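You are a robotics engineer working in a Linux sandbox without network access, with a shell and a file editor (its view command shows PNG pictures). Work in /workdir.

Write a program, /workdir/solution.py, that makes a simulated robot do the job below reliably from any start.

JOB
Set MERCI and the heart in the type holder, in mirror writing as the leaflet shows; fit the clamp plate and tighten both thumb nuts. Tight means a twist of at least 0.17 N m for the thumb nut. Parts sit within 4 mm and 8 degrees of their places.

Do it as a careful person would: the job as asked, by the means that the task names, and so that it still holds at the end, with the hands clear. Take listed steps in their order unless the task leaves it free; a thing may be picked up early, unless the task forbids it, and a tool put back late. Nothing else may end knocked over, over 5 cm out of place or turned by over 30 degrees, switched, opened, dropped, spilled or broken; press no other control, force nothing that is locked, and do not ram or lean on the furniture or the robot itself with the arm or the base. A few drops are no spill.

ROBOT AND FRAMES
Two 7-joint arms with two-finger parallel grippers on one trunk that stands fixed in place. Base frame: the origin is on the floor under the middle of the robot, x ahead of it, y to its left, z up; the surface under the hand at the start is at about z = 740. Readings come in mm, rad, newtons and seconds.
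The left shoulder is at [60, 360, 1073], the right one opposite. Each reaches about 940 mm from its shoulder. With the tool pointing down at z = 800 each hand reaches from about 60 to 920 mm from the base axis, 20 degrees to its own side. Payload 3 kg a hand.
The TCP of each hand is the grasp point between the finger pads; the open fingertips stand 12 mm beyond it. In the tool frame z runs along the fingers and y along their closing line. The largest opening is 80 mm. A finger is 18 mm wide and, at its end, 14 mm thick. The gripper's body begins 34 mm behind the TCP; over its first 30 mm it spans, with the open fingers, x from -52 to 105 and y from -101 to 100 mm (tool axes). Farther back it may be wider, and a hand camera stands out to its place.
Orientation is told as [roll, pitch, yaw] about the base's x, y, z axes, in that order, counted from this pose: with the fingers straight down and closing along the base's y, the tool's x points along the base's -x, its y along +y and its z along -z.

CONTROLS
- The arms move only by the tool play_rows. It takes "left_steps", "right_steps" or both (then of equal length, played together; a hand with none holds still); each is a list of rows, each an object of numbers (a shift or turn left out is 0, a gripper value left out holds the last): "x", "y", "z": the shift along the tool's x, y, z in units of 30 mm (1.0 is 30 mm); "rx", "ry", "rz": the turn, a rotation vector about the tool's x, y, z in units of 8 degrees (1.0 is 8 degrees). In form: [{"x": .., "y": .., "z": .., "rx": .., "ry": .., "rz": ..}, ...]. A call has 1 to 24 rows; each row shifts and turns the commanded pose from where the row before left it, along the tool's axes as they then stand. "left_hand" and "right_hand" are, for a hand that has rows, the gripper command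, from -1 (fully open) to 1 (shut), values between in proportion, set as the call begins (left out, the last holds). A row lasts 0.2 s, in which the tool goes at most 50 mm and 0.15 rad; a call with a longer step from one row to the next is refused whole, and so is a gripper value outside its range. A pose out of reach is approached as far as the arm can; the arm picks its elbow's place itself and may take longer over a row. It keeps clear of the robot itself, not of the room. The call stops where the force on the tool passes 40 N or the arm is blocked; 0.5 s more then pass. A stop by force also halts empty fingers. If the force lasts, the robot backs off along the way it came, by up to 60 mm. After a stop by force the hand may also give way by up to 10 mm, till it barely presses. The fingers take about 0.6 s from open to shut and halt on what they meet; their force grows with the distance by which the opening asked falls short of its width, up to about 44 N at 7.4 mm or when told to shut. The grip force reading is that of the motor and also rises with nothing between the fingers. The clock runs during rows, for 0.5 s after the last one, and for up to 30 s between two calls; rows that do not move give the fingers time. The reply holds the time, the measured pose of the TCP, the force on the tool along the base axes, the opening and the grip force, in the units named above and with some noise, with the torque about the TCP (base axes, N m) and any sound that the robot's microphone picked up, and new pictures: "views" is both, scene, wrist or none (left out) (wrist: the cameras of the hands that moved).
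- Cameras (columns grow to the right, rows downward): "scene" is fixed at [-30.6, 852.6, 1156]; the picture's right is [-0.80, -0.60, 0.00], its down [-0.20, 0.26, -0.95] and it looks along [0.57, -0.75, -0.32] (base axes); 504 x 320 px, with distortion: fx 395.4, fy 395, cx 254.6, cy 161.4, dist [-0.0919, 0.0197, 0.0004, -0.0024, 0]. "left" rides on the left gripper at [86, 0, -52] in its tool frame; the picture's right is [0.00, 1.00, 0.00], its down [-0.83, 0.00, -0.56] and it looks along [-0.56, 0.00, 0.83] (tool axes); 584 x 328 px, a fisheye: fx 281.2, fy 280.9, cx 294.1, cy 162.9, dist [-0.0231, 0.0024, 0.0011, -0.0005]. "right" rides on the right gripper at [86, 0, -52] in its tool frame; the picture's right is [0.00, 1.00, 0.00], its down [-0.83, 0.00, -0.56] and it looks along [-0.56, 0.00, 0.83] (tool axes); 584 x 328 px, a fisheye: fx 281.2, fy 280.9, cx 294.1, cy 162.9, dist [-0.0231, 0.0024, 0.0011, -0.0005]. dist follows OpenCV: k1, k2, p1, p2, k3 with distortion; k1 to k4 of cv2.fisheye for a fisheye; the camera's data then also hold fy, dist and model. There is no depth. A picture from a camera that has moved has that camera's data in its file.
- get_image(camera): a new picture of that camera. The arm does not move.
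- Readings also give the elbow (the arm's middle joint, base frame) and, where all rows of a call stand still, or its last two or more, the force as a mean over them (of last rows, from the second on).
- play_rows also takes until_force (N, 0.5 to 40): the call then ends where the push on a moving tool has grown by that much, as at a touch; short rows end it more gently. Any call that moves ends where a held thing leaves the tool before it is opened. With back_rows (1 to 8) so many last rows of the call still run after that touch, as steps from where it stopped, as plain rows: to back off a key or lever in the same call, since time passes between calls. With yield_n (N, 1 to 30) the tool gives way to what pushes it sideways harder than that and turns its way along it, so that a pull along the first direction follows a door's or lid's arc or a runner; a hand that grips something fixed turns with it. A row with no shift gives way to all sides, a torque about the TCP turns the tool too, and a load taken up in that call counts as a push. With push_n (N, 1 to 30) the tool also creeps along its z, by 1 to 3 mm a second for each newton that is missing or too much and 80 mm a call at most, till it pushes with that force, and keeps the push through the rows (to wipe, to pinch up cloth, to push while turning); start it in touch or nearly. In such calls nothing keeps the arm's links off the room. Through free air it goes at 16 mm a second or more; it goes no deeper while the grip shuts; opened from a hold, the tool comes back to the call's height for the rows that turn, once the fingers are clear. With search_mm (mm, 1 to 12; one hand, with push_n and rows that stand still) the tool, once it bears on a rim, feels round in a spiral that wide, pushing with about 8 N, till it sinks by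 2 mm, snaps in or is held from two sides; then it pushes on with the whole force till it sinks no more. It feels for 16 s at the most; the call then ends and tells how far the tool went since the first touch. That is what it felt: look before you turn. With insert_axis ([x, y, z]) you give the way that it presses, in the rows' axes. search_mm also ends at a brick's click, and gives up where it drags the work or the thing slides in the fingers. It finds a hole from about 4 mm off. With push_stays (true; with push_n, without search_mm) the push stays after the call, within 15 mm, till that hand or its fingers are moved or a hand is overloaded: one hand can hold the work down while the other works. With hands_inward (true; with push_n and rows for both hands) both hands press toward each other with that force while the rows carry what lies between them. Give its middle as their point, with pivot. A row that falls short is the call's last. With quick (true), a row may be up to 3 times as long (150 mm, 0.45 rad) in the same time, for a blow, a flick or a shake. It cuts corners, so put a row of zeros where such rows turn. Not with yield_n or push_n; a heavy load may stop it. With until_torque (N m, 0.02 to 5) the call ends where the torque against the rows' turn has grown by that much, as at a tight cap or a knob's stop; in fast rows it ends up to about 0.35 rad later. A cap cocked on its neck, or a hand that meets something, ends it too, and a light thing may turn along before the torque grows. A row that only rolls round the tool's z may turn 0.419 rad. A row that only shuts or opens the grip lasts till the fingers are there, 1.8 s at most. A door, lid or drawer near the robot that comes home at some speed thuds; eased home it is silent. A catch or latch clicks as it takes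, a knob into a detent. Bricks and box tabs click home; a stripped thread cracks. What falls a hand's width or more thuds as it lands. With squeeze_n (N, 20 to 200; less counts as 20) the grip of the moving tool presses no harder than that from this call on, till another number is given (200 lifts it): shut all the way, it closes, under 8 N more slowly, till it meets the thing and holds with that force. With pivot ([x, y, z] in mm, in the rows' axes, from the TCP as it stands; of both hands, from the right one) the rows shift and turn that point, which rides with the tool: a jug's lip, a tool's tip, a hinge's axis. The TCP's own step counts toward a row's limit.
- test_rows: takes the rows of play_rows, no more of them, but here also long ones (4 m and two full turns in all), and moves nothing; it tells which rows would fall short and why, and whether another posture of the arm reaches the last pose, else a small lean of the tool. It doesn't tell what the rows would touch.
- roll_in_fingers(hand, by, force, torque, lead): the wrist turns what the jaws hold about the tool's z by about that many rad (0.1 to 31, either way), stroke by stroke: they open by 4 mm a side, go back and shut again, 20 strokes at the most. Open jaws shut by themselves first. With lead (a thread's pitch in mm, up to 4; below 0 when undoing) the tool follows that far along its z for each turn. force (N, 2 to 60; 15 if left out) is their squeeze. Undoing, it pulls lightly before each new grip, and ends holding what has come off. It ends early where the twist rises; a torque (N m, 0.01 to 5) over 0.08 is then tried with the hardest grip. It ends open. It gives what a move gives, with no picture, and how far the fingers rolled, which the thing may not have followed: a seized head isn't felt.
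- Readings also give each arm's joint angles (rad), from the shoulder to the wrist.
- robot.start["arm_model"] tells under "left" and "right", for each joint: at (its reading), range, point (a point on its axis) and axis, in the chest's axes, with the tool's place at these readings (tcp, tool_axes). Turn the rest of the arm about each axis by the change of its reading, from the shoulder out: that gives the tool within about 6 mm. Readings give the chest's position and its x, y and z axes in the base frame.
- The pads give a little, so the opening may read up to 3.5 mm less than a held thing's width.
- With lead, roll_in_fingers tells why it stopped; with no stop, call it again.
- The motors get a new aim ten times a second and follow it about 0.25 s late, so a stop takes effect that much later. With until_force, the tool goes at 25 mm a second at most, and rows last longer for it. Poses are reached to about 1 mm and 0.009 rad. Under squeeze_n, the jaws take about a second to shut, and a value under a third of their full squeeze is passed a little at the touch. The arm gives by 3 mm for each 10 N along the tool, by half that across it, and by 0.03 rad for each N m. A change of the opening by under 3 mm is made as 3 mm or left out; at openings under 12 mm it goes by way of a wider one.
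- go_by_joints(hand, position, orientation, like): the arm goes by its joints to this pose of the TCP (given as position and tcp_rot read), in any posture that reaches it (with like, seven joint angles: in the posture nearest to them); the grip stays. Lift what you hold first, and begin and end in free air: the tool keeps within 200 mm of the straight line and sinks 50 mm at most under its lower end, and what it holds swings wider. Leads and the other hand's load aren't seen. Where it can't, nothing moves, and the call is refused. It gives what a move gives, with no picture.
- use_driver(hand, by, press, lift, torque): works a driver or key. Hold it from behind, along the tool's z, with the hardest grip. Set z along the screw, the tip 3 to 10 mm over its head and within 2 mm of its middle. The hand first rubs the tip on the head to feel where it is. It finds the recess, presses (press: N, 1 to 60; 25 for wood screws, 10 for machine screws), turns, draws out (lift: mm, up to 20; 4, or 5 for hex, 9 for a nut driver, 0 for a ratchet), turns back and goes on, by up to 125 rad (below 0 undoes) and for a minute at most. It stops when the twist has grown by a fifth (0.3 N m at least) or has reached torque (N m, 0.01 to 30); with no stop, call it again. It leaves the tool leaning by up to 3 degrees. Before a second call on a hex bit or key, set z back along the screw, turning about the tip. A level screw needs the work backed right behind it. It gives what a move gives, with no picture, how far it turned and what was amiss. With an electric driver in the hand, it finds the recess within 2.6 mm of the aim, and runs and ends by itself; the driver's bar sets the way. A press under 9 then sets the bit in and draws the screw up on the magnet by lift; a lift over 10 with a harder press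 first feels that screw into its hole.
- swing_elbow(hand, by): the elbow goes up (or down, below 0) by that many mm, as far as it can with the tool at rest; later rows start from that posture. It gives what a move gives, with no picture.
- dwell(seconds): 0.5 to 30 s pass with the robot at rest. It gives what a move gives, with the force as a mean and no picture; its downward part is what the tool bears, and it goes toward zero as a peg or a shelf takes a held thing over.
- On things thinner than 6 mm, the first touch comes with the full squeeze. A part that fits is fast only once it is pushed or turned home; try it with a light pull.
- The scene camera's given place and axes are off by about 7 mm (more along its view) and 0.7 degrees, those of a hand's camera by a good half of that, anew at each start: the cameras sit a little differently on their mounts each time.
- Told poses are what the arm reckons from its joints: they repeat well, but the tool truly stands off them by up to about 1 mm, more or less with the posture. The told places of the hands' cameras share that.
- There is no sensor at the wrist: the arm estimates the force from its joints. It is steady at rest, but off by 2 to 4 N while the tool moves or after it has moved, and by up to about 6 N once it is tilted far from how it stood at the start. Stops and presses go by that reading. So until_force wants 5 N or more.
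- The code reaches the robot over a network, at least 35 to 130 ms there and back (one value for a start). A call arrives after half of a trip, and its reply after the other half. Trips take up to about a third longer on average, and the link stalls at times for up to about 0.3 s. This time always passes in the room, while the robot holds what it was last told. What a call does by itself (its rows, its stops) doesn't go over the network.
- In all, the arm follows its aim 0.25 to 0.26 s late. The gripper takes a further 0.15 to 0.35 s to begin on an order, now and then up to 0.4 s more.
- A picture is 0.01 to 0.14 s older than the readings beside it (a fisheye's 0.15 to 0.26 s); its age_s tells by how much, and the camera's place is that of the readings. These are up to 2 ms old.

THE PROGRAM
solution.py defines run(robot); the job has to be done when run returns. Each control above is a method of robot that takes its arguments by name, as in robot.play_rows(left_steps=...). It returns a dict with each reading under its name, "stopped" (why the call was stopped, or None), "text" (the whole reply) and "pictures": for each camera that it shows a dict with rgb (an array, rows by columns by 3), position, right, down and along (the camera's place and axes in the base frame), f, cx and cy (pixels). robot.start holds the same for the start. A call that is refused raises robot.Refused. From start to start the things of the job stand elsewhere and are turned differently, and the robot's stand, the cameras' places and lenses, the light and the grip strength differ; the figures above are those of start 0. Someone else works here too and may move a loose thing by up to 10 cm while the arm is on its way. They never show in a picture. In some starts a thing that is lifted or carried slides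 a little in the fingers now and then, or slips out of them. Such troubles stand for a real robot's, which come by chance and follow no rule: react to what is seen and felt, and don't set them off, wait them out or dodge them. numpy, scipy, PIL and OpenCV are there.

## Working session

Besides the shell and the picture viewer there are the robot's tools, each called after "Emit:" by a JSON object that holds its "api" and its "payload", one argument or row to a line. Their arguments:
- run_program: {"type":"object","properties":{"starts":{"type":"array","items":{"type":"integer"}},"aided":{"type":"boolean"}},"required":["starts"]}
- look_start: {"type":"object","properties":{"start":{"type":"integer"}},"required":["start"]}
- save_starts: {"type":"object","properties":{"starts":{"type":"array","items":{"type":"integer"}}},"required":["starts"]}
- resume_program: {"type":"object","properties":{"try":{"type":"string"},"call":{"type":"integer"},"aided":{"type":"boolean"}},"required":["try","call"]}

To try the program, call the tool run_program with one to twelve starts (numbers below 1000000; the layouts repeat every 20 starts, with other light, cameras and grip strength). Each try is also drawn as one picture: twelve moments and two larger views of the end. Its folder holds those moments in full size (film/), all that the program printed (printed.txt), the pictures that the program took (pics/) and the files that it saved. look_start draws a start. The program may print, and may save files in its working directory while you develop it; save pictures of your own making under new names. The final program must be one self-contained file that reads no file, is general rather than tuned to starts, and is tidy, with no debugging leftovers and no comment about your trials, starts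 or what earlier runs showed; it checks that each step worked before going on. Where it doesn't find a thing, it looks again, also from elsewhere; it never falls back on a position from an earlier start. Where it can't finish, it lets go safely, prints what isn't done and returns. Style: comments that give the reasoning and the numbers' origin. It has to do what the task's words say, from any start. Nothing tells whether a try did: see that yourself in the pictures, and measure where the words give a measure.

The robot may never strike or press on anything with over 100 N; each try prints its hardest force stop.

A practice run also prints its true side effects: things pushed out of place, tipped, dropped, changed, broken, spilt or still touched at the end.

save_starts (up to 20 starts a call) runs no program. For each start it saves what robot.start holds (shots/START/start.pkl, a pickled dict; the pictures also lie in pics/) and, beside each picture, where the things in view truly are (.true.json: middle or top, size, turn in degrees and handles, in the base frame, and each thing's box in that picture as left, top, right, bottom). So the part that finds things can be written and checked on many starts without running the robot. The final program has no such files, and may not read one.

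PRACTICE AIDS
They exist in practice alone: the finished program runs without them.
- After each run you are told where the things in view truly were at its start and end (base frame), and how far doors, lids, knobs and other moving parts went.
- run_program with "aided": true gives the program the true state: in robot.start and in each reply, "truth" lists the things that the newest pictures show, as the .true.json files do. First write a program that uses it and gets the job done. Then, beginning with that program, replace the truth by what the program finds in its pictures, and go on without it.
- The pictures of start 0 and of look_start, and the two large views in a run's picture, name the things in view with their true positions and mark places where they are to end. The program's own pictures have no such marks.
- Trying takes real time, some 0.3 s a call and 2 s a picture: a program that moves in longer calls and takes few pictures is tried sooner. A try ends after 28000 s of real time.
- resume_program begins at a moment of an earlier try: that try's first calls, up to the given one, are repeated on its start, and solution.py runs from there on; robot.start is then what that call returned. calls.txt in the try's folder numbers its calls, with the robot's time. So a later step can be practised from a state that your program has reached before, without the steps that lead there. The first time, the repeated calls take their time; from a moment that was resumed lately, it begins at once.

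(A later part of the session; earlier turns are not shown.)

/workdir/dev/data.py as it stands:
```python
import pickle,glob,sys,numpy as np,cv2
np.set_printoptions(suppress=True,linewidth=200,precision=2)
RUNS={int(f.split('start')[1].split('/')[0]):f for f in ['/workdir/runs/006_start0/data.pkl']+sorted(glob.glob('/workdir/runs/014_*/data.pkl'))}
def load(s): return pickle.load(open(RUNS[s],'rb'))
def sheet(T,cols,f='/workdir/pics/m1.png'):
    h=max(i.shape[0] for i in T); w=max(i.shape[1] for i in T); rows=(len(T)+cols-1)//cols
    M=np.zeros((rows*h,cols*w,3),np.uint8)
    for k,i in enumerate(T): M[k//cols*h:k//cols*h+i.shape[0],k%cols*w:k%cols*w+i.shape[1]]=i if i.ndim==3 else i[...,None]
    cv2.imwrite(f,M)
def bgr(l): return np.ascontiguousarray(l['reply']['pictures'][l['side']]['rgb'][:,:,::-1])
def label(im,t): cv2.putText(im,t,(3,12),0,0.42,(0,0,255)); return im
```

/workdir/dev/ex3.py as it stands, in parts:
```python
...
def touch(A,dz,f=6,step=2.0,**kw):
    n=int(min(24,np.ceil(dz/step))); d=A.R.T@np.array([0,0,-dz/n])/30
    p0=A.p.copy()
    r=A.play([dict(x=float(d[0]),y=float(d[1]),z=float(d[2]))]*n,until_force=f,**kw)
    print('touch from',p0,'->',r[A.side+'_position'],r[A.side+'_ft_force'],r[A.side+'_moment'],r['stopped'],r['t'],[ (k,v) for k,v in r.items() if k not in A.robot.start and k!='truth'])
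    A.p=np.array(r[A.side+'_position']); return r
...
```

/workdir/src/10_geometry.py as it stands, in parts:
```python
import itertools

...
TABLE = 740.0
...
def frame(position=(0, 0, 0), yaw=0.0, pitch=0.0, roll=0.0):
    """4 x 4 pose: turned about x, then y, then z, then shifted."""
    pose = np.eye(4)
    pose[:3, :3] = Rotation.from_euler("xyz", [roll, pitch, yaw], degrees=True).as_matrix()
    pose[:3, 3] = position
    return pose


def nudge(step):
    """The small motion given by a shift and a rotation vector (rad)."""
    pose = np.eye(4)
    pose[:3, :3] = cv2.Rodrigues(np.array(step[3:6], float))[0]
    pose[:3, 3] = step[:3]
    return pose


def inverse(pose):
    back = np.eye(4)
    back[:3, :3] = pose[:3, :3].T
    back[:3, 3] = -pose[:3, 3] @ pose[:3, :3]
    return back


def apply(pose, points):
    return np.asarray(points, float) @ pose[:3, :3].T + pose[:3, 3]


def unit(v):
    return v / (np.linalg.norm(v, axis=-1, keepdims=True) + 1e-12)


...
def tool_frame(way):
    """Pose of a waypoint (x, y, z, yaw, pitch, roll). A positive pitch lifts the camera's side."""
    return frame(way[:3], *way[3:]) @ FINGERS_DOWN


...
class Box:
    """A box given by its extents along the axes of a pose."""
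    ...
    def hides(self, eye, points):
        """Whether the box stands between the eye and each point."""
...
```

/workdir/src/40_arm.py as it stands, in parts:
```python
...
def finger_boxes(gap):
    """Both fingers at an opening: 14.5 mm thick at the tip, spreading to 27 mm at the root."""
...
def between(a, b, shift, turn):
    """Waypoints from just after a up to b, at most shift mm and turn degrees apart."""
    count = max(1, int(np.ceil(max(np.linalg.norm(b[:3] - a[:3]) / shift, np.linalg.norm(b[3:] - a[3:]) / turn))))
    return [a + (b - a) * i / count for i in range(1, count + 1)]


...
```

View /workdir/pics/m1.png

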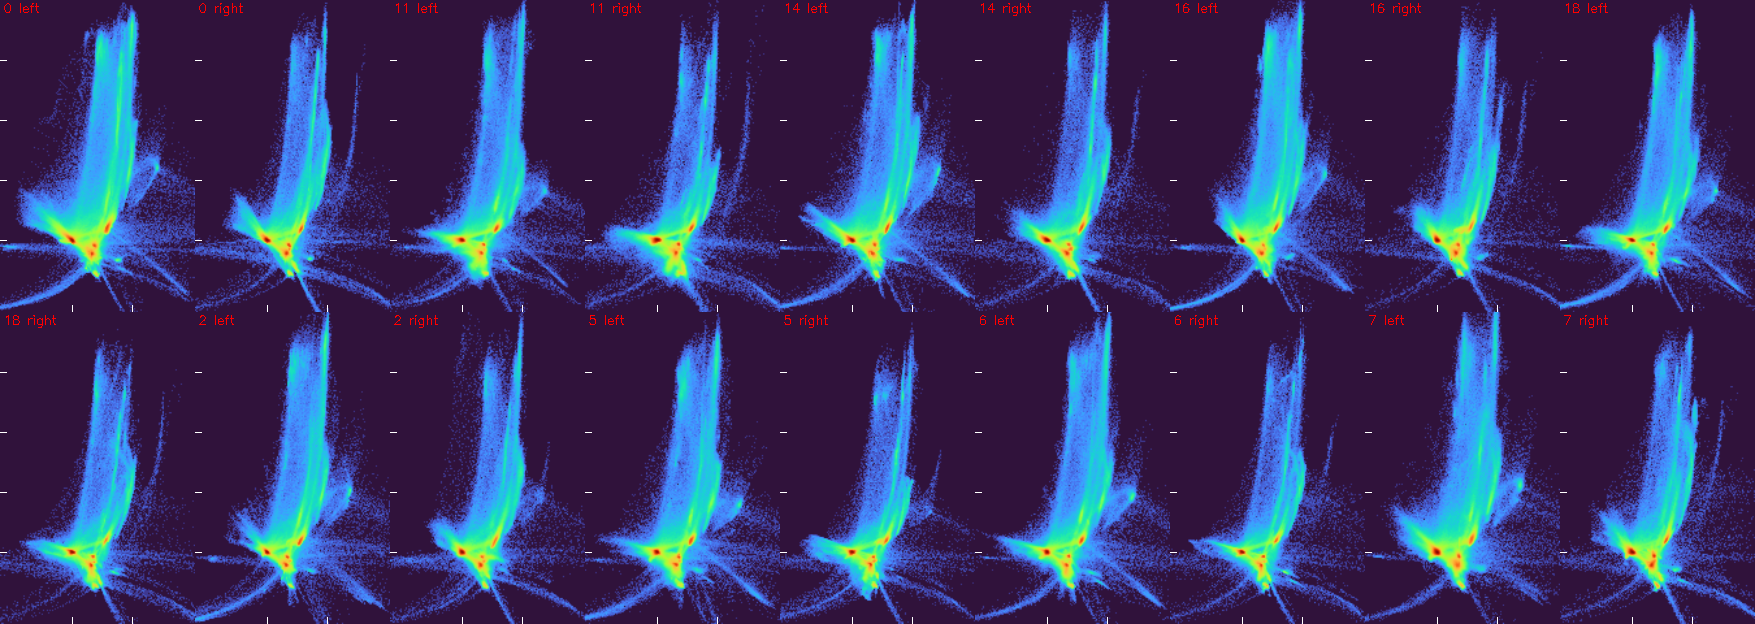

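```bash
cd /workdir; cat > src/20_camera.py <<'EOF'

# ----------------------------------------------------------------------------- cameras and pictures

def ramp(values, low, high):
    """0 at low, 1 at high and straight in between."""
    return np.clip((values - low) / (high - low), 0, 1)


def sample(image, pixels):
    """Bilinear look-up for an array of pixel positions."""
    flat = pixels.reshape(-1, pixels.shape[-2], 2).astype(np.float32)
    values = cv2.remap(image, flat, None, cv2.INTER_LINEAR, borderMode=cv2.BORDER_REPLICATE)
    return values.reshape(pixels.shape[:-1] + image.shape[2:])


class Eye:
    """A hand's fisheye camera. Its told mount is several mm off and is corrected by calibrate()."""

    def __init__(self, tool, picture):
        camera = np.eye(4)
        axes = np.array([picture[name] for name in ("right", "down", "along")]).T
        camera[:3, :3] = Rotation.from_matrix(axes).as_matrix()
        camera[:3, 3] = picture["position"]
        self.told = inverse(tool) @ camera
        self.mount = self.told.copy()
        self.focal = np.array([picture["f"], picture["fy"]])
        self.centre = np.array([picture["cx"], picture["cy"]])
        self.dist = list(picture["dist"])
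        self.size = np.array(picture["rgb"].shape[1::-1])

    def stretch(self, angle):
        k, square = self.dist, angle * angle
        return 1 + square * (k[0] + square * (k[1] + square * (k[2] + square * k[3])))

    def pixels(self, points):
        """Where points given in the camera's axes show."""
        off_axis = np.hypot(points[..., 0], points[..., 1]) + 1e-9
        angle = np.arctan2(off_axis, points[..., 2])
        return points[..., :2] * (angle * self.stretch(angle) / off_axis)[..., None] * self.focal + self.centre

    def rays(self, pixels):
        flat = (pixels - self.centre) / self.focal
        angle = radius = np.linalg.norm(flat, axis=-1, keepdims=True) + 1e-9
        for _ in range(4):
            angle = radius / self.stretch(angle)
        return np.concatenate([flat * np.sin(angle) / radius, np.cos(angle)], -1)

    def shows(self, pixels):
        # The corners of the picture are black beyond about 295 px from its centre.
        inside = ((pixels > 2) & (pixels < self.size - 3)).all(-1)
        return inside & (np.linalg.norm(pixels - self.centre, axis=-1) < 285)


class View:
    """One picture with the pose that it was taken from.

    Exposure and colour cast differ between cameras, so colours are told relative to the green table,
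    which fills a third or more of every picture: red and blue are the logs of those channels over green,
    light is the log of the brightness. In these terms steel and paper are at red 0.2, blue 0.05 to 0.12,
    the pale boards at 0.3, -0.1, brass at 0.2 to 0.5, below -0.6, and the handle at 0.5, -0.9.
    """

    def __init__(self, eye, tool, gap, picture, load=()):
        self.eye, self.tool, self.gap, self.rgb = eye, tool, gap, picture["rgb"]
        self.in_front = [box.at(tool, 1.0) for box in finger_boxes(gap) + FINGER_ROOTS[int(gap):][:0] + list(load)]
        logs = np.log(cv2.GaussianBlur(self.rgb.astype(np.float32), (0, 0), 0.7) + 10)
        light, red, blue = logs[..., 1], logs[..., 0] - logs[..., 1], logs[..., 2] - logs[..., 1]
        green = (red < -0.08) & (blue > -0.45) & (blue < 0.1) & (light > np.log(60))
        if green.mean() < 0.02:
            green = light > 0
        self.light, self.red, self.blue = (c - np.median(c[green]) for c in (light, red, blue))
        self.level = float(np.median(self.rgb[..., 1][green])) + 1

    @property
    def camera(self):
        return self.tool @ self.eye.mount

    @property
    def origin(self):
        return self.camera[:3, 3]

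    def project(self, points):
        return self.eye.pixels(apply(inverse(self.camera), points))

    def on_level(self, pixels, z):
        """Where the rays through pixels meet a level plane."""
        rays = self.eye.rays(np.asarray(pixels, float)) @ self.camera[:3, :3].T
        return self.origin + rays * (z - self.origin[2]) / np.minimum(rays[..., 2:], -0.01)

    def sees(self, points, others=()):
        """Which points lie in the picture, hidden neither by the hand nor by other boxes."""
        seen = self.eye.shows(self.project(points))
        for box in self.in_front + list(others):
            seen &= ~box.hides(self.origin, points)
        return seen

    @cached_property
    def tones(self):
        """Brightness and two colour differences. They are linear in the picture, so blur moves no edge."""
        mix = np.array([[0.3, 0.6, 0.1], [2, -2, 0], [0, -1, 1]], np.float32)
        return cv2.GaussianBlur(self.rgb.astype(np.float32), (0, 0), 0.6) @ mix.T / self.level

    # How much each pixel looks like a material, from 0 to 1.

    @cached_property
    def dark(self):
        return ramp(self.light, -0.7, -1.1)

    @cached_property
    def table(self):
        return ramp(self.red, 0.12, 0.05) * ramp(self.blue, -0.5, -0.3) * ramp(self.light, -1.5, -1.2)

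    @cached_property
    def brass(self):
        return ramp(self.blue, -0.35, -0.65) * ramp(self.red, 0.72, 0.6)

    @property
    def wood(self):
        return ramp(self.red, 0.2, 0.26) * ramp(self.blue, 0.02, -0.03) * (1 - self.brass) * (1 - self.dark)

    @property
    def grey(self):
        return ramp(self.red, 0.06, 0.12) * ramp(self.blue, -0.08, -0.01)

    @property
    def paper(self):
        return self.grey * ramp(self.blue, 0.24, 0.17) * ramp(self.light, -0.9, -0.6)

    @property
    def brown(self):
        return ramp(self.blue, -0.3, -0.5) * ramp(self.red, 0.3, 0.4)
EOF
sed -i 's/ + FINGER_ROOTS\[int(gap):\]\[:0\]//' src/20_camera.py
sed -i 's/^import itertools$/import itertools\nfrom functools import cached_property/' src/10_geometry.py
cat > src/25_fit.py <<'EOF'

# ----------------------------------------------------------------------------- fitting shapes to pictures

def rectangle(half_x, half_y, z):
    """Corners, anticlockwise from above."""
    return [(-half_x, -half_y, z), (half_x, -half_y, z), (half_x, half_y, z), (-half_x, half_y, z), (-half_x, -half_y, z)]


def circle(radius, z, x=0.0):
    angles = np.linspace(0, 2 * np.pi, 17)
    return np.c_[x + radius * np.cos(angles), radius * np.sin(angles), np.full(17, z)]


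class Shape:
    """A rigid thing: the boxes that it fills and the lines on it that show as edges.

    With dark, the thing is black and lies to the left of each line as the camera sees it.
    """

    def __init__(self, boxes, lines, spacing, dark=False):
        self.boxes, self.dark = boxes, dark
        points, tangents = [], []
        for line in lines:
            line = np.array(line, float)
            for a, b in zip(line, line[1:]):
                count = max(1, round(np.linalg.norm(b - a) / spacing))
                points += [a + (b - a) * (i + 0.5) / count for i in range(count)]
                tangents += [unit(b - a)] * count
        self.points, self.tangents = np.array(points), np.array(tangents)

    def at(self, pose, grown=0.0):
        return [box.at(pose, grown) for box in self.boxes]


class Edges:
    """The edges found in one view near those of a shape, and how they would move with it and with the camera."""

    def __init__(self, shape, pose, view, reach, others=(), on_hand=False):
        world = apply(pose, shape.points)
        seen = view.eye.shows(view.project(world)) if on_hand else view.sees(world, list(others) + shape.at(pose, -0.2))
        self.count = int(seen.sum())
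        to_camera = inverse(view.camera) @ pose
        local, turn = shape.points[seen], to_camera[:3, :3]
        points = apply(to_camera, local)
        pixels = view.eye.pixels(points)
        slopes = (view.eye.pixels(points[:, None] + 0.01 * np.eye(3)) - pixels[:, None]) / 0.01
        along = unit(np.einsum("nk,nkd->nd", shape.tangents[seen] @ turn.T, slopes))
        right = np.c_[-along[:, 1], along[:, 0]]
        pull = np.einsum("nkd,nd->nk", slopes, right)
        self.by_pose = np.c_[pull @ turn, np.cross(local, pull @ turn)]
        self.by_mount = -np.c_[pull, np.cross(points, pull)]
        self.offsets, self.weights = np.zeros(self.count), np.zeros(self.count)
        if self.count:
            self.search(view, pixels, along, right, reach, shape.dark)

    def search(self, view, pixels, along, right, reach, dark):
        steps = np.arange(-reach - 1.5, reach + 1.6, 0.5)
        across = pixels[:, None] + steps[:, None] * right[:, None]
        tones = np.mean([sample(view.tones, across + side * along[:, None]) for side in (-1, 0, 1)], 0)
        change = tones[:, 4:] - tones[:, :-4]
        strength = np.maximum(change[..., 0], 0) if dark else np.linalg.norm(change, axis=-1)
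        before, middle, after = strength[:, :-2], strength[:, 1:-1], strength[:, 2:]
        steps = steps[3:-3]
        peaks = middle * (middle > before) * (middle >= after)
        # Of two edges the nearer one wins, unless the other is far stronger.
        rows, best = np.arange(self.count), np.argmax(np.sqrt(peaks) * (1 - 0.5 * (steps / reach) ** 2), 1)
        before, middle, after = before[rows, best], middle[rows, best], after[rows, best]
        self.offsets = steps[best] + 0.25 * np.clip((after - before) / (2 * middle - before - after + 1e-9), -1, 1)
        self.weights = ramp(peaks[rows, best], 0.03, 0.15)

    def robust(self, scale):
        return self.weights / (1 + (self.offsets / scale) ** 2) ** 2

    @property
    def agreeing(self):
        return float(np.sum((self.weights > 0.3) & (np.abs(self.offsets) < 1.3)))


def solve(terms, deviation, leeway):
    """One Gauss-Newton step for (rows, edges, scale) terms, drawn to a prior of the given leeway."""
    normal, side = np.diag(1 / leeway ** 2), -deviation / leeway ** 2
    for rows, edges, scale in terms:
        # Neighbouring edge points err together, so each counts as if it were a whole pixel off.
        weighted = rows.T * edges.robust(scale)
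        normal, side = normal + weighted @ rows, side + weighted @ edges.offsets
    return np.linalg.solve(normal, side)


def step_between(a, b):
    step = inverse(a) @ b
    return np.r_[step[:3, 3], Rotation.from_matrix(step[:3, :3]).as_rotvec()]


# How far a pose may move along and about its own axes (mm, rad).
ON_LEVEL = np.array([20, 20, 1e-3, 1e-5, 1e-5, 0.3])
ANYHOW = np.array([10, 10, 10, 0.3, 0.3, 0.3])


def align(shape, pose, views, leeway, reaches=(4, 3, 2, 2), others=()):
    """Move a shape till its edges lie on those in the views. Also tells what share of them does."""
    first = pose
    for reach in reaches:
        for _ in range(2):
            found = [Edges(shape, pose, view, reach, others) for view in views]
            pose = pose @ nudge(solve([(e.by_pose, e, 0.6 * reach) for e in found], step_between(first, pose), leeway))
    return pose, sum(e.agreeing for e in found) / max(20, sum(e.count for e in found))


def chart(views, z, paint, xs, ys):
    """A map of the table at one height: the mean of what the views show there, steep views counting most."""
    points = np.stack(np.broadcast_arrays(xs[None], ys[:, None], float(z)), -1)
    total, weights = 0, 1e-4
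    for view in views:
        weight = view.sees(points) * unit(view.origin - points)[..., 2] ** 4
        total, weights = total + weight * sample(paint(view), view.project(points)), weights + weight
    return (total / weights).astype(np.float32)


def match(views, z, pattern, yaws, cell=3.0):
    """Places (score, pose) where a flat pattern fits, the best first.

    The pattern lists, for each material, rectangles (x0, x1, y0, y1) that should show it and ones that
    should not. A score of 1 means that all do so.
    """
    xs, ys = np.arange(130, 960, cell), np.arange(-960, 960, cell)
    charts = {name: chart(views, z, lambda view: 2 * getattr(view, name) - 1, xs, ys) for name in pattern}
    radius = max(np.hypot(max(-r[0], r[1]), max(-r[2], r[3])) for both in pattern.values() for rs in both for r in rs)
    ticks = cell * np.arange(-(radius // cell), radius // cell + 1)
    grid = np.stack(np.broadcast_arrays(ticks[None], ticks[:, None], 0.0), -1)
    best, best_yaw = np.full((len(ys), len(xs)), -1.0), np.zeros((len(ys), len(xs)))
    for yaw in yaws:
        x, y, _ = np.moveaxis(apply(frame(yaw=-yaw), grid), -1, 0)
        score = 0
        for name, both in pattern.items():
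            masks = [np.any([(x >= r[0]) & (x < r[1]) & (y >= r[2]) & (y < r[3]) for r in rs], 0) for rs in both]
            kernel = (masks[0] / masks[0].sum() - masks[1] / masks[1].sum()) / (2 * len(pattern))
            score = score + cv2.filter2D(charts[name], -1, kernel.astype(np.float32), borderType=cv2.BORDER_CONSTANT)
        best_yaw[score > best] = yaw
        best = np.maximum(best, score)
    rows, columns = np.nonzero((best == cv2.dilate(best, np.ones((41, 41)))) & (best > 0.25))
    places = [(best[r, c], frame((xs[c], ys[r], TABLE), best_yaw[r, c])) for r, c in zip(rows, columns)]
    return sorted(places, key=lambda place: -place[0])
EOF
cat > src/30_things.py <<'EOF'

# ----------------------------------------------------------------------------- the things

# All sizes were measured in close pictures and by touch. Every frame has its origin in the thing's underside.

# The holder: x runs along the slot, y toward the handle.
SLOT_LENGTH, SLOT_FLOOR, RIM, STUD_X, STUD_TIP = 96.0, 12.0, 19.5, 68.5, 35.0
HOLDER = Shape([Box((-86, 86), (-23.75, 23.75), (0, RIM)), Box((-4, 4), (23, 55), (6, 14)), Box((-10, 10), (50, 126), (0, 20))]
               + [Box((x - 3, x + 3), (-3, 3), (RIM, STUD_TIP)) for x in (-STUD_X, STUD_X)],
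               [rectangle(86, 23.75, RIM), rectangle(SLOT_LENGTH / 2, 12.5, RIM)], 3.0)
HOLDER_PATTERN = {
    "grey": ([(-86, 86, 13, 23), (-86, 86, -23, -13), (-86, -50, -13, 13), (50, 86, -13, 13)],
             [(-86, 86, 27, 42), (-86, 86, -42, -27), (-110, -89, -30, 30), (89, 110, -30, 30)]),
    "brown": ([(-7, 7, 58, 120)], [(-26, -14, 58, 120), (14, 26, 58, 120)])}

PLATE_THICKNESS, RIB_TOP = 5.0, 14.0
PLATE = Shape([Box((-84, 84), (-20, 20), (0, PLATE_THICKNESS))],
              [rectangle(84, 20, PLATE_THICKNESS), rectangle(48.5, 10, PLATE_THICKNESS)[::-1]], 3.0, dark=True)
PLATE_PATTERN = {
    "dark": ([(-84, 84, 10, 20), (-84, 84, -20, -10), (-84, -49, -10, 10), (49, 84, -10, 10)],
             [(-44, 44, -6, 6), (-84, 84, 25, 33), (-84, 84, -33, -25), (-100, -88, -20, 20), (88, 100, -20, 20)])}

# A leaflet is an A3 sheet that leans back on a stand; its frame lies in the middle of its lower edge.
SHEET = frame(roll=63.2)
LEAFLET = Shape([Box((-210, 210), (0, 297), (-130, 0), SHEET)],
                [apply(SHEET, [(-210, 200, 0), (-210, 0, 0), (210, 0, 0), (210, 200, 0)])], 8.0)
LEAFLET_PATTERN = {"paper": ([(-210, 210, 3, 24)], [(-210, 210, -20, -3), (-240, -214, 0, 24), (214, 240, 0, 24)])}


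def pads(gap):
    """The black finger pads as the hand's own camera sees them, in tool axes."""
    near, far, tip, root, thick = PAD
    lines = []
    for side in (1, -1):
        inner, outer = side * (gap / 2 + 2), side * (gap / 2 + thick)
        lines += [line[::side] for line in ([(near, outer, root + 1), (near, outer, tip - 1)],
                                            [(near, outer - side, tip), (near, inner + side, tip)],
                                            [(far, inner, root), (far, outer - side, root)])]
    return Shape([], lines, 1.0, dark=True)
PAD=[9,-9,12,-5.5,10.5]

def calibrate(eye, views, holder=None):
    """Correct a camera's mount by its own finger pads and, if it is given, by the holder, whose pose is returned."""
    # The told mount is off by up to 9 mm and 0.6 degrees.
    leeway = np.r_[5, 5, 5, 0.008, 0.008, 0.008, ON_LEVEL]
    for reach in (20, 14, 9, 6, 4, 2, 2) if holder is None else (6, 6, 4, 4, 3, 2, 2, 2):
        terms = []
        for view in views:
            if USE_PADS:
              edges = Edges(pads(view.gap), view.tool, view, reach, on_hand=True)
              terms.append((np.c_[edges.by_mount, 0 * edges.by_pose], edges, 0.6 * reach))
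            if holder is not None:
                edges = Edges(HOLDER, holder, view, reach)
                terms.append((np.c_[edges.by_mount, edges.by_pose], edges, 0.6 * reach))
        step = solve(terms, np.r_[step_between(eye.told, eye.mount), np.zeros(6)], leeway)
        eye.mount = eye.mount @ nudge(step[:6])
        holder = None if holder is None else holder @ nudge(step[6:])
    return holder
USE_PADS=True
EOF
cat >> dev/data.py <<'EOF'
def lib(files=('10_geometry','20_camera','25_fit','30_things','35_parts','40_arm')):
    import types,os
    m=types.ModuleType('sol')
    for f in files:
        p='/workdir/src/%s.py'%f
        if os.path.exists(p): exec(compile(open(p).read(),p,'exec'),m.__dict__)
    return m
def tool_of(S,r,side):
    roll,pitch,yaw=np.degrees(r[side+'_tcp_rot']); return S.tool_frame(np.r_[r[side+'_position'],yaw,pitch,roll])
def views_of(S,d):
    eyes={s:S.Eye(tool_of(S,d['start'],s),d['start']['pictures'][s]) for s in ('left','right')}
    V=[]
    for l in d['log']:
        s=l['side']; r=l['reply']
        v=S.View(eyes[s],tool_of(S,r,s),r[s+'_finger_gap'],r['pictures'][s]); v.name=l['name']; v.side=s; v.truth=r.get('truth',[]); V.append(v)
    return eyes,V
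def draw(S,v,items,k=2,crop=None,gamma=0.8):
    im=(255*(v.rgb[:,:,::-1]/255.)**gamma).astype(np.uint8); o=np.zeros(2)
    if crop is not None:
        c,h=crop; c=np.round(v.project(np.array(c,float))).astype(int); o=c-h
        im=cv2.copyMakeBorder(im,400,400,400,400,0)[max(0,400+o[1]):,max(0,400+o[0]):][:2*h,:2*h]
    im=cv2.resize(im,None,fx=k,fy=k,interpolation=cv2.INTER_CUBIC)
    for shape,pose,*col in items:
        P=S.apply(pose,shape.points)
        if shape.boxes: P=P[v.sees(P,shape.at(pose,-0.2))]
        for p in (v.project(P)-o+0.5)*k-0.5:
            if np.abs(p).max()<5000: cv2.circle(im,(int(p[0]*16),int(p[1]*16)),12,col[0] if col else (0,0,255),-1,cv2.LINE_AA,4)
    return im
EOF
cat > dev/t4.py <<'EOF'
import sys,time; sys.path.insert(0,'dev')
from data import *
S=lib(); T=[]
for s in (5,7,11):
    d=load(s); eyes,V=views_of(S,d)
    for side in eyes:
        vs=[v for v in V if v.side==side and v.name.startswith(('survey','start'))]
        S.calibrate(eyes[side],vs); print(s,side,S.step_between(eyes[side].told,eyes[side].mount)*[1,1,1,57.3,57.3,57.3])
        v=[v for v in V if v.side==side and v.name=='holder4'][0]
        T.append(draw(S,v,[(S.pads(v.gap),v.tool)],4,(v.tool[:3,3],100))[230:600])
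sheet(T,2)
EOF
python dev/t4.py
```

```text
5 left [ 2.82 -1.6  -3.47 -0.34 -2.59  1.49]
5 right [-1.18  1.43  2.73  0.03 -0.56 -0.32]
7 left [ 2.82 -2.34 -5.03 -0.09 -2.49  1.92]
7 right [-0.1  -3.59 -3.59  0.12 -0.09 -0.27]
11 left [-4.77 -2.64  4.36  0.08  2.51 -2.2 ]
11 right [-3.77 -1.67 -2.95 -0.19  2.22 -2.57]
```

View /workdir/pics/m1.png

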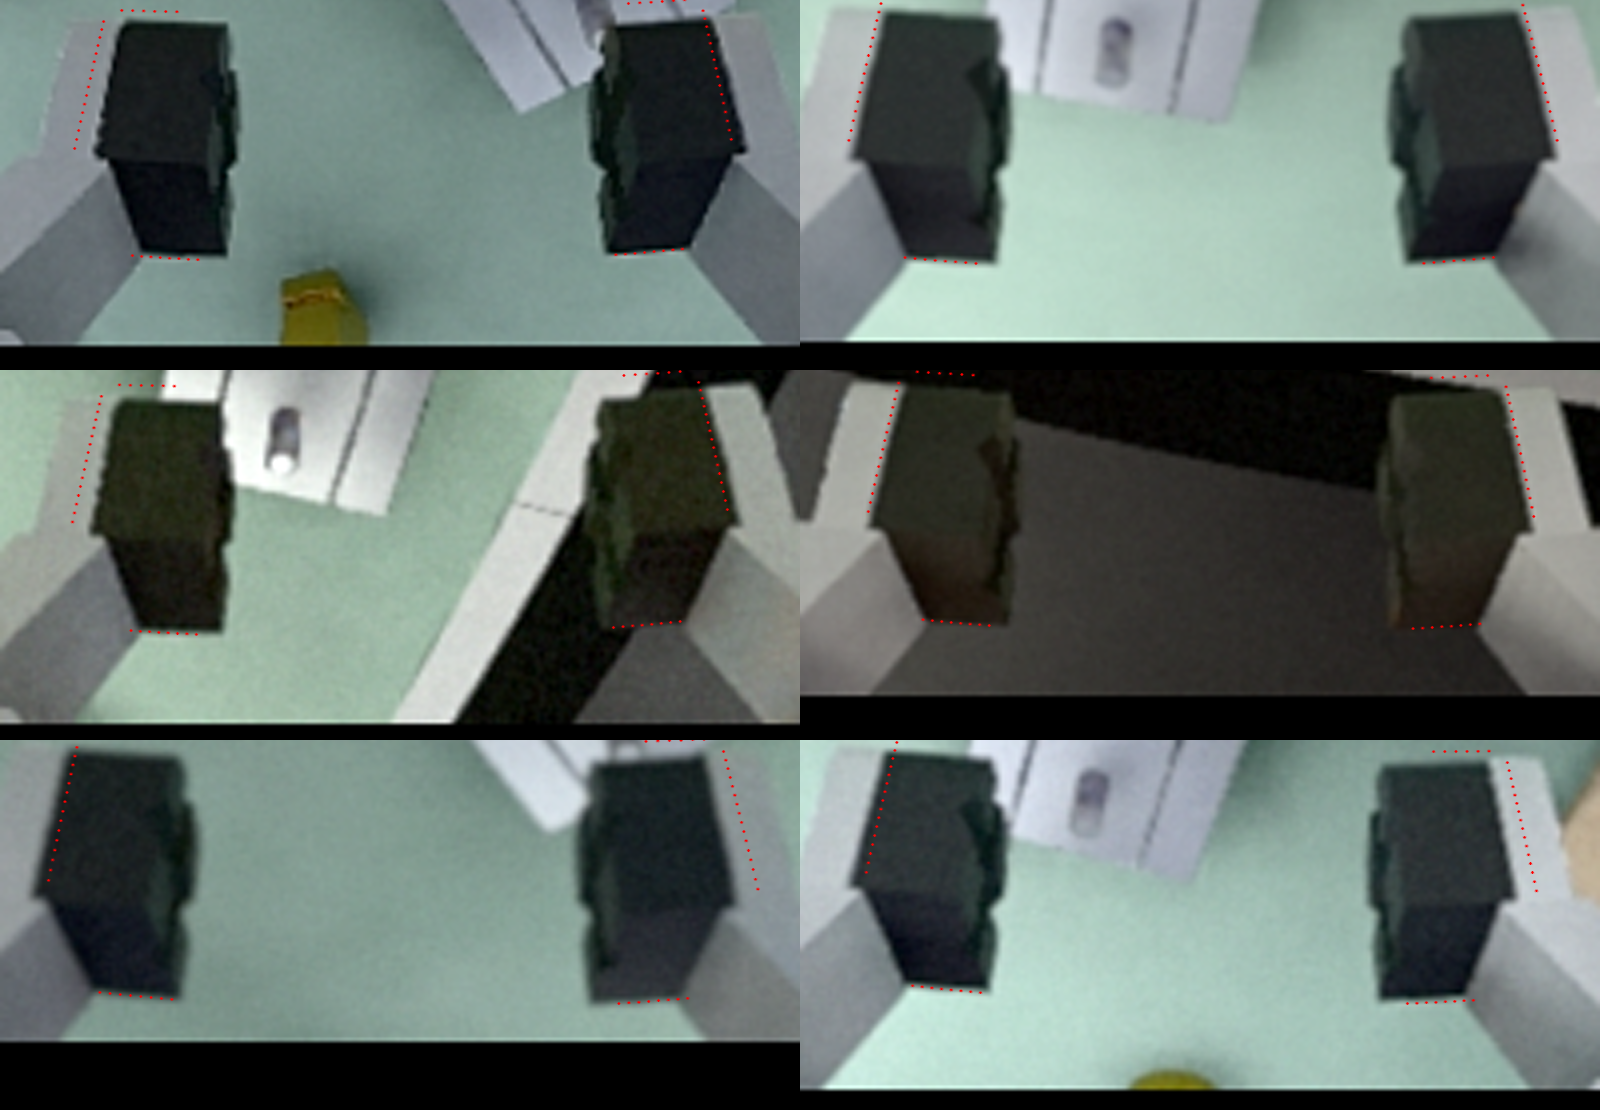

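```bash
cd /workdir; cat > dev/t5.py <<'EOF'
import sys,time; sys.path.insert(0,'dev')
from data import *
S=lib(); T=[]; M={}
def cal(eye,vs,H,reaches,lee):
    for reach in reaches:
        terms=[]
        for v in vs:
            e=S.Edges(S.HOLDER,H,v,reach); terms.append((np.c_[e.by_mount,e.by_pose],e,0.6*reach))
        st=S.solve(terms,np.r_[S.step_between(eye.told,eye.mount),np.zeros(6)],lee)
        eye.mount=eye.mount@S.nudge(st[:6]); H=H@S.nudge(st[6:])
    return H,terms
for s in RUNS:
    d=load(s); eyes,V=views_of(S,d); t=d['truth']['type holder']
    H0=S.frame((*t['centre'][:2],740),t['yaw'])@S.frame((0,-50.7,0))
    for side in eyes:
        eye=eyes[side]
        vs=[v for v in V if v.side==side and v.name.startswith(('survey','start'))]
        S.PAD[:]=[9,-9,10.3,-5.5,9.7]
        for reach in (20,14,9,6,4):
            terms=[(e.by_mount,e,0.6*reach) for e in [S.Edges(S.pads(v.gap),v.tool,v,reach,on_hand=True) for v in vs]]
            eye.mount=eye.mount@S.nudge(S.solve(terms,S.step_between(eye.told,eye.mount),np.r_[5,5,5,1e-5,1e-5,1e-5]))
        a=S.step_between(eye.told,eye.mount)[:3]
        vs=[v for v in V if v.side==side and v.name.startswith('holder')]
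        H,terms=cal(eye,vs,H0,(6,6,6,4,4,3,2,2,2,2),np.r_[5,5,5,.008,.008,.008,S.ON_LEVEL])
        k=np.r_[1,1,1,57.3,57.3,57.3]
        print(s,side,a,S.step_between(eye.told,eye.mount)*k,(S.step_between(H0,H)*k)[[0,1,5]],'agree',np.array([e.agreeing/e.count for _,e,_ in terms]),'med %.2f'%np.median(np.abs(np.concatenate([e.offsets[e.weights>.5] for _,e,_ in terms]))))
        M[s,side]=(eye.mount,H)
        if s in(5,14) and side=='left': T+=[draw(S,v,[(S.HOLDER,H)],1.5,(H[:3,3],190)) for v in vs[:6]][-3:]
pickle.dump(M,open('dev/mounts.pkl','wb'))
sheet(T,3)
EOF
python dev/t5.py
```

```text
0 left [ 0.44 -2.12 -1.71] [-1.17 -1.03 -2.25 -0.21  0.44 -0.59] [-0.41  0.46  0.52] agree [0.84 0.83 0.92 0.94 0.99 0.89 0.95] med 0.49
0 right [-0.86 -1.07  0.92] [ 0.45  0.83 -0.36  0.46 -0.14  0.15] [-0.44  0.51 -0.73] agree [0.88 0.86 0.85 0.9  0.92 0.88 0.84] med 0.39
11 left [ 2.3  -2.43  5.55] [ 1.87 -0.88  5.53  0.13  0.02 -0.24] [-0.15  0.1  -0.19] agree [0.91 0.88 0.97 1.   0.92 0.88] med 0.42
11 right [ 3.46 -0.68 -1.58] [ 3.62  0.12 -1.98  0.15 -0.29 -0.36] [-0.21  0.21 -0.62] agree [0.94 0.94 0.87 0.89 0.94 0.85] med 0.41
14 left [2.72 3.34 1.72] [ 3.12  3.57  1.86 -0.34  0.09  0.55] [-0.02  1.13 -0.08] agree [0.94 0.78 0.99 0.98 0.9  0.89] med 0.54
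14 right [-4.75  0.41  3.54] [-5.84  1.2   3.37  0.11  0.25 -0.29] [-0.01  0.78  0.17] agree [0.92 0.9  0.9  0.92 0.9  0.83] med 0.46
16 left [ 1.95  3.19 -1.96] [ 1.92  3.61 -1.19 -0.46  0.13 -0.24] [ 0.05 -0.29  0.24] agree [0.82 0.86 0.94 1.   0.86 0.96] med 0.42
16 right [-2.64  1.97 -0.76] [-3.04  2.38 -1.45 -0.08  0.32 -0.31] [-0.41  0.25  0.13] agree [0.95 0.96 0.9  0.92 0.9  0.85] med 0.36
18 left [-2.13 -3.24 -7.17] [-2.35 -1.63 -7.68  0.14 -0.22 -0.64] [-0.76  0.49 -0.1 ] agree [0.91 0.75 0.96 0.98 0.88 0.94] med 0.52
18 right [ 3.73 -1.12  3.09] [ 5.21 -1.09 -1.76  0.38  0.34  0.47] [-0.25  0.58 -0.79] agree [0.86 0.8  0.93 0.99 0.93 0.83] med 0.42
2 left [ 0.13 -3.17 -8.9 ] [-1.27 -1.49 -9.53  0.2   0.49 -0.15] [ 0.53 -0.26  0.26] agree [0.96 0.9  0.99 0.97 0.85 0.84] med 0.39
2 right [ 1.23 -3.07  0.88] [ 0.91 -1.56  0.51  0.37  0.2  -0.  ] [ 0.32 -0.27 -0.17] agree [0.88 0.86 0.78 0.87 0.86 0.72] med 0.36
5 left [-3.94 -0.28 -2.22] [-3.41  2.78 -3.    0.56 -0.35 -0.24] [-0.15 -0.06 -0.31] agree [0.88 0.98 1.   0.93] med 0.37
5 right [-1.93  1.85  4.39] [-0.82  1.82  4.34 -0.58 -0.67 -0.48] [-0.07  0.4  -0.14] agree [0.85 0.9  0.87 0.87 0.91 0.82] med 0.35
6 left [-2.35 -4.24 -1.12] [-1.4  -2.41 -1.43  0.   -0.3   0.06] [-0.06  0.34  0.71] agree [0.83 0.89 0.97 0.91 0.83 0.94] med 0.52
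6 right [1.42 1.61 0.75] [ 1.05  1.06  0.68 -0.61 -0.03  0.03] [-0.49  0.47  0.52] agree [0.88 0.97 0.87 0.94 0.95 0.89] med 0.36
7 left [-4.04 -1.74 -3.76] [-3.81  0.56 -4.35  0.43  0.12  0.26] [-0.58  1.3   0.39] agree [0.9  0.89 0.9  0.98 0.93 0.9 ] med 0.48
7 right [ 0.01 -3.23 -2.  ] [-0.5  -2.23 -2.35  0.07  0.07 -0.44] [-0.03  0.91  0.21] agree [0.95 0.96 0.94 0.97 0.94 0.92] med 0.43
```

View /workdir/pics/m1.png

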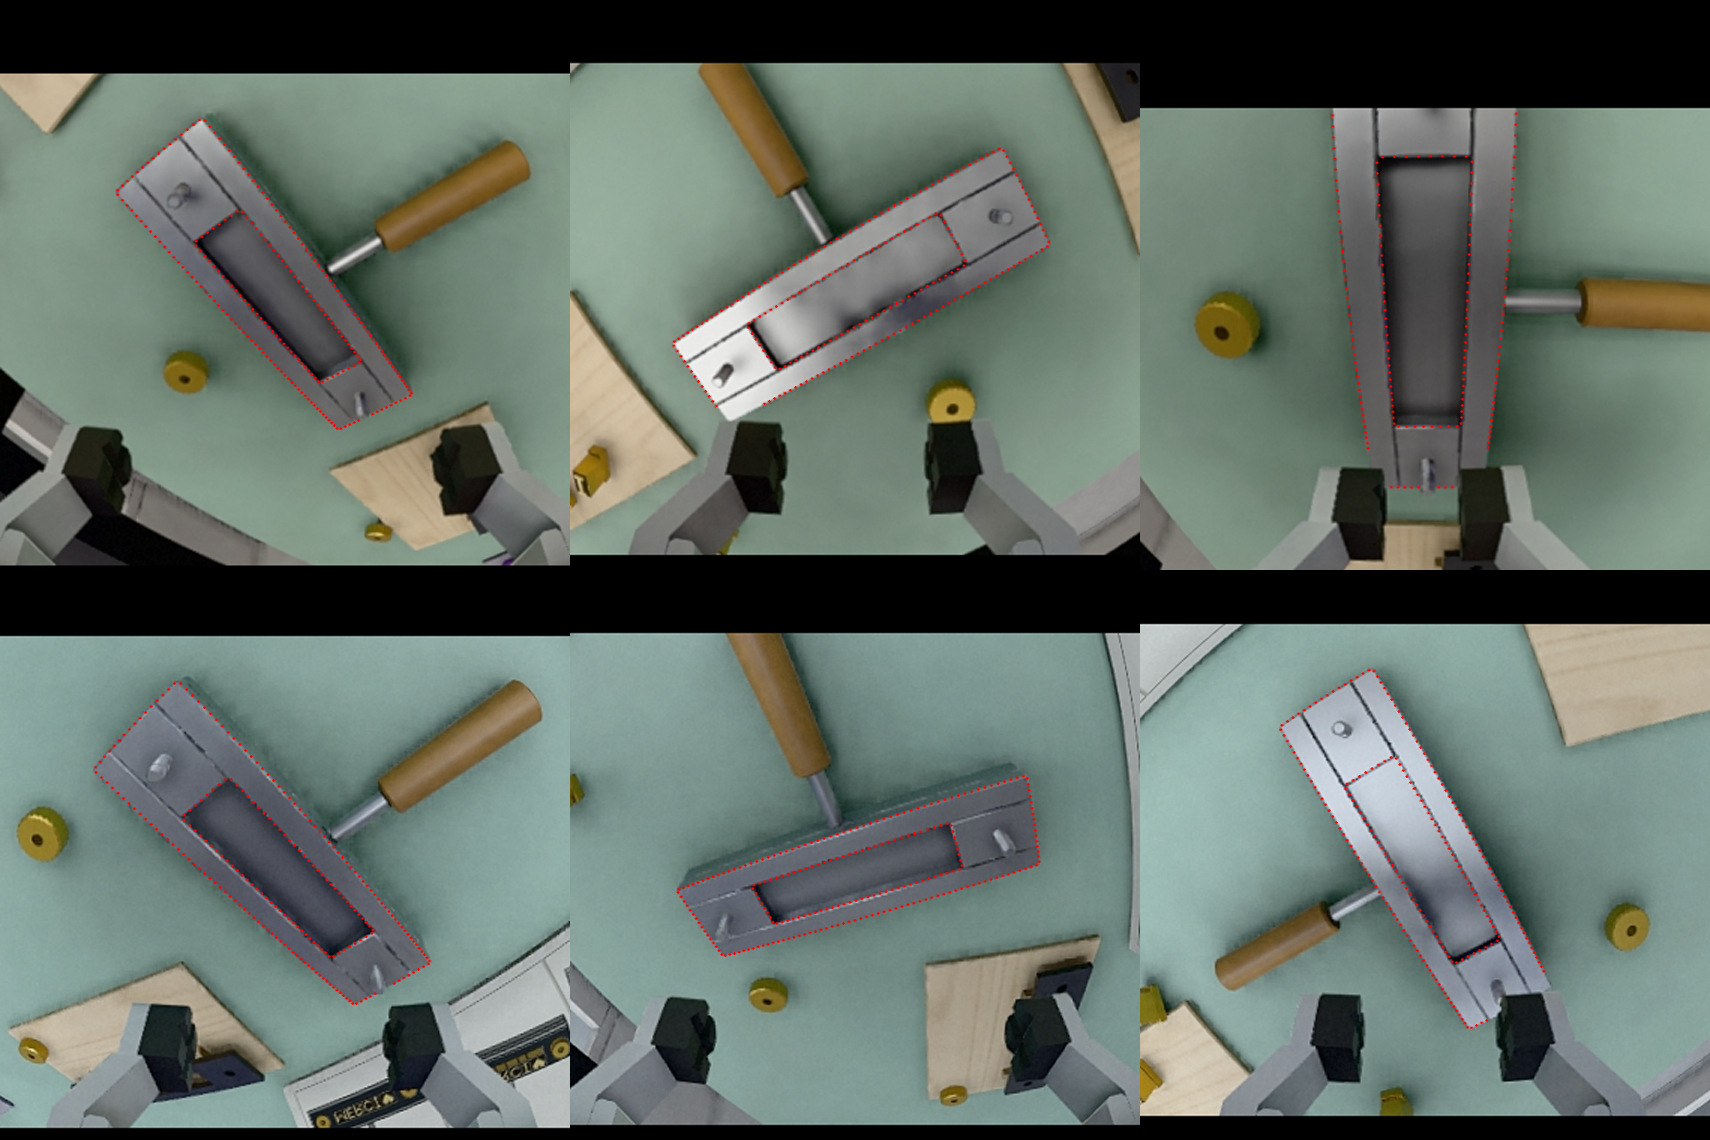

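```bash
cd /workdir; cat > dev/t6.py <<'EOF'
import sys,time; sys.path.insert(0,'dev')
from data import *
S=lib(); M=pickle.load(open('dev/mounts.pkl','rb'))
def padshape(p,gap):
    near,far,tip,root,t0,t1,sl=p; lines=[]
    for side in (1,-1):
        g=gap/2
        lines+=[l[::side] for l in ([(near,side*(g+t0),-4.5),(near,side*(g+t1),8.5)],[(near,side*(g+8.5),tip),(near,side*(g+2.5),tip+sl)],[(far,side*(g+2.5),root),(far,side*(g+8.5),root)])]
    sh=S.Shape([],lines,1.0,dark=True); return sh
def holdshape(p):
    a,b,c,d,z=p; sh=S.Shape(S.HOLDER.boxes,[S.rectangle(86,23.75,19.5),S.rectangle(48,12.5,19.5)],3.0)
    P=sh.points; out=(np.abs(P[:,0])>85.9)|(np.abs(P[:,1])>23.7)
    P[out]*=[a/86,b/23.75,1]; P[~out]*=[c/48,d/12.5,1]; return sh
ALL=[]
for s in RUNS:
    d=load(s); eyes,V=views_of(S,d)
    for side in eyes: eyes[side].mount=M[s,side][0]
    for v in V:
        if v.name.startswith(('holder','survey')):
            v.tones; v.s=s; v.light=v.red=v.blue=None; ALL.append(v)
def gn(make,p,pose,views,on_hand,reaches,free):
    for reach in reaches:
        A=0;b=0;R=[]
        for v in views:
            sh=make(p,v); e=S.Edges(sh,pose(v),v,reach,on_hand=on_hand)
            w=S.apply(pose(v),sh.points); seen=v.eye.shows(v.project(w)) if on_hand else v.sees(w,sh.at(pose(v),-0.2))
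            J=[]
            for i in free:
                q=p.copy(); q[i]+=0.001; J.append((((make(q,v).points-sh.points)[seen]/0.001)*e.by_pose[:,:3]).sum(1))
            J=np.array(J).T; w=e.robust(0.6*reach); A=A+J.T*w@J; b=b+J.T*w@e.offsets; R.append(e.offsets[e.weights>.5])
        p[free]+=np.linalg.solve(A+1e-3*np.eye(len(free)),b); print(p,np.median(np.abs(np.concatenate(R))))
    return p
gn(lambda p,v:padshape(p,v.gap),np.array([9,-9,10.3,-5.5,9.7,9.7,0]),lambda v:v.tool,ALL,True,(6,5,4,4,4),[0,2,3,4,5,6])
gn(lambda p,v:holdshape(p),np.array([86,23.75,48,12.5,19.5]),lambda v:M[v.s,v.side][1],[v for v in ALL if v.name.startswith('h')],False,(3,2,2),[0,1,2,3])
EOF
python dev/t6.py
```

```text
[ 9.72 -9.    8.31 -6.2   9.14  9.01 -0.16] 1.919506199657917
[10.04 -9.    7.8  -6.31  8.93  8.76 -0.12] 0.9319485686719418
[10.16 -9.    7.63 -6.33  8.86  8.66 -0.1 ] 0.910399928689003
[10.25 -9.    7.52 -6.34  8.81  8.6  -0.09] 0.9003513231873512
[10.31 -9.    7.45 -6.34  8.77  8.56 -0.07] 0.9009162560105324
[85.98 23.71 48.1  12.76 19.5 ] 0.4263845607638359
[85.97 23.69 48.12 12.88 19.5 ] 0.40922822058200836
[85.97 23.69 48.14 12.98 19.5 ] 0.4002021998167038
```

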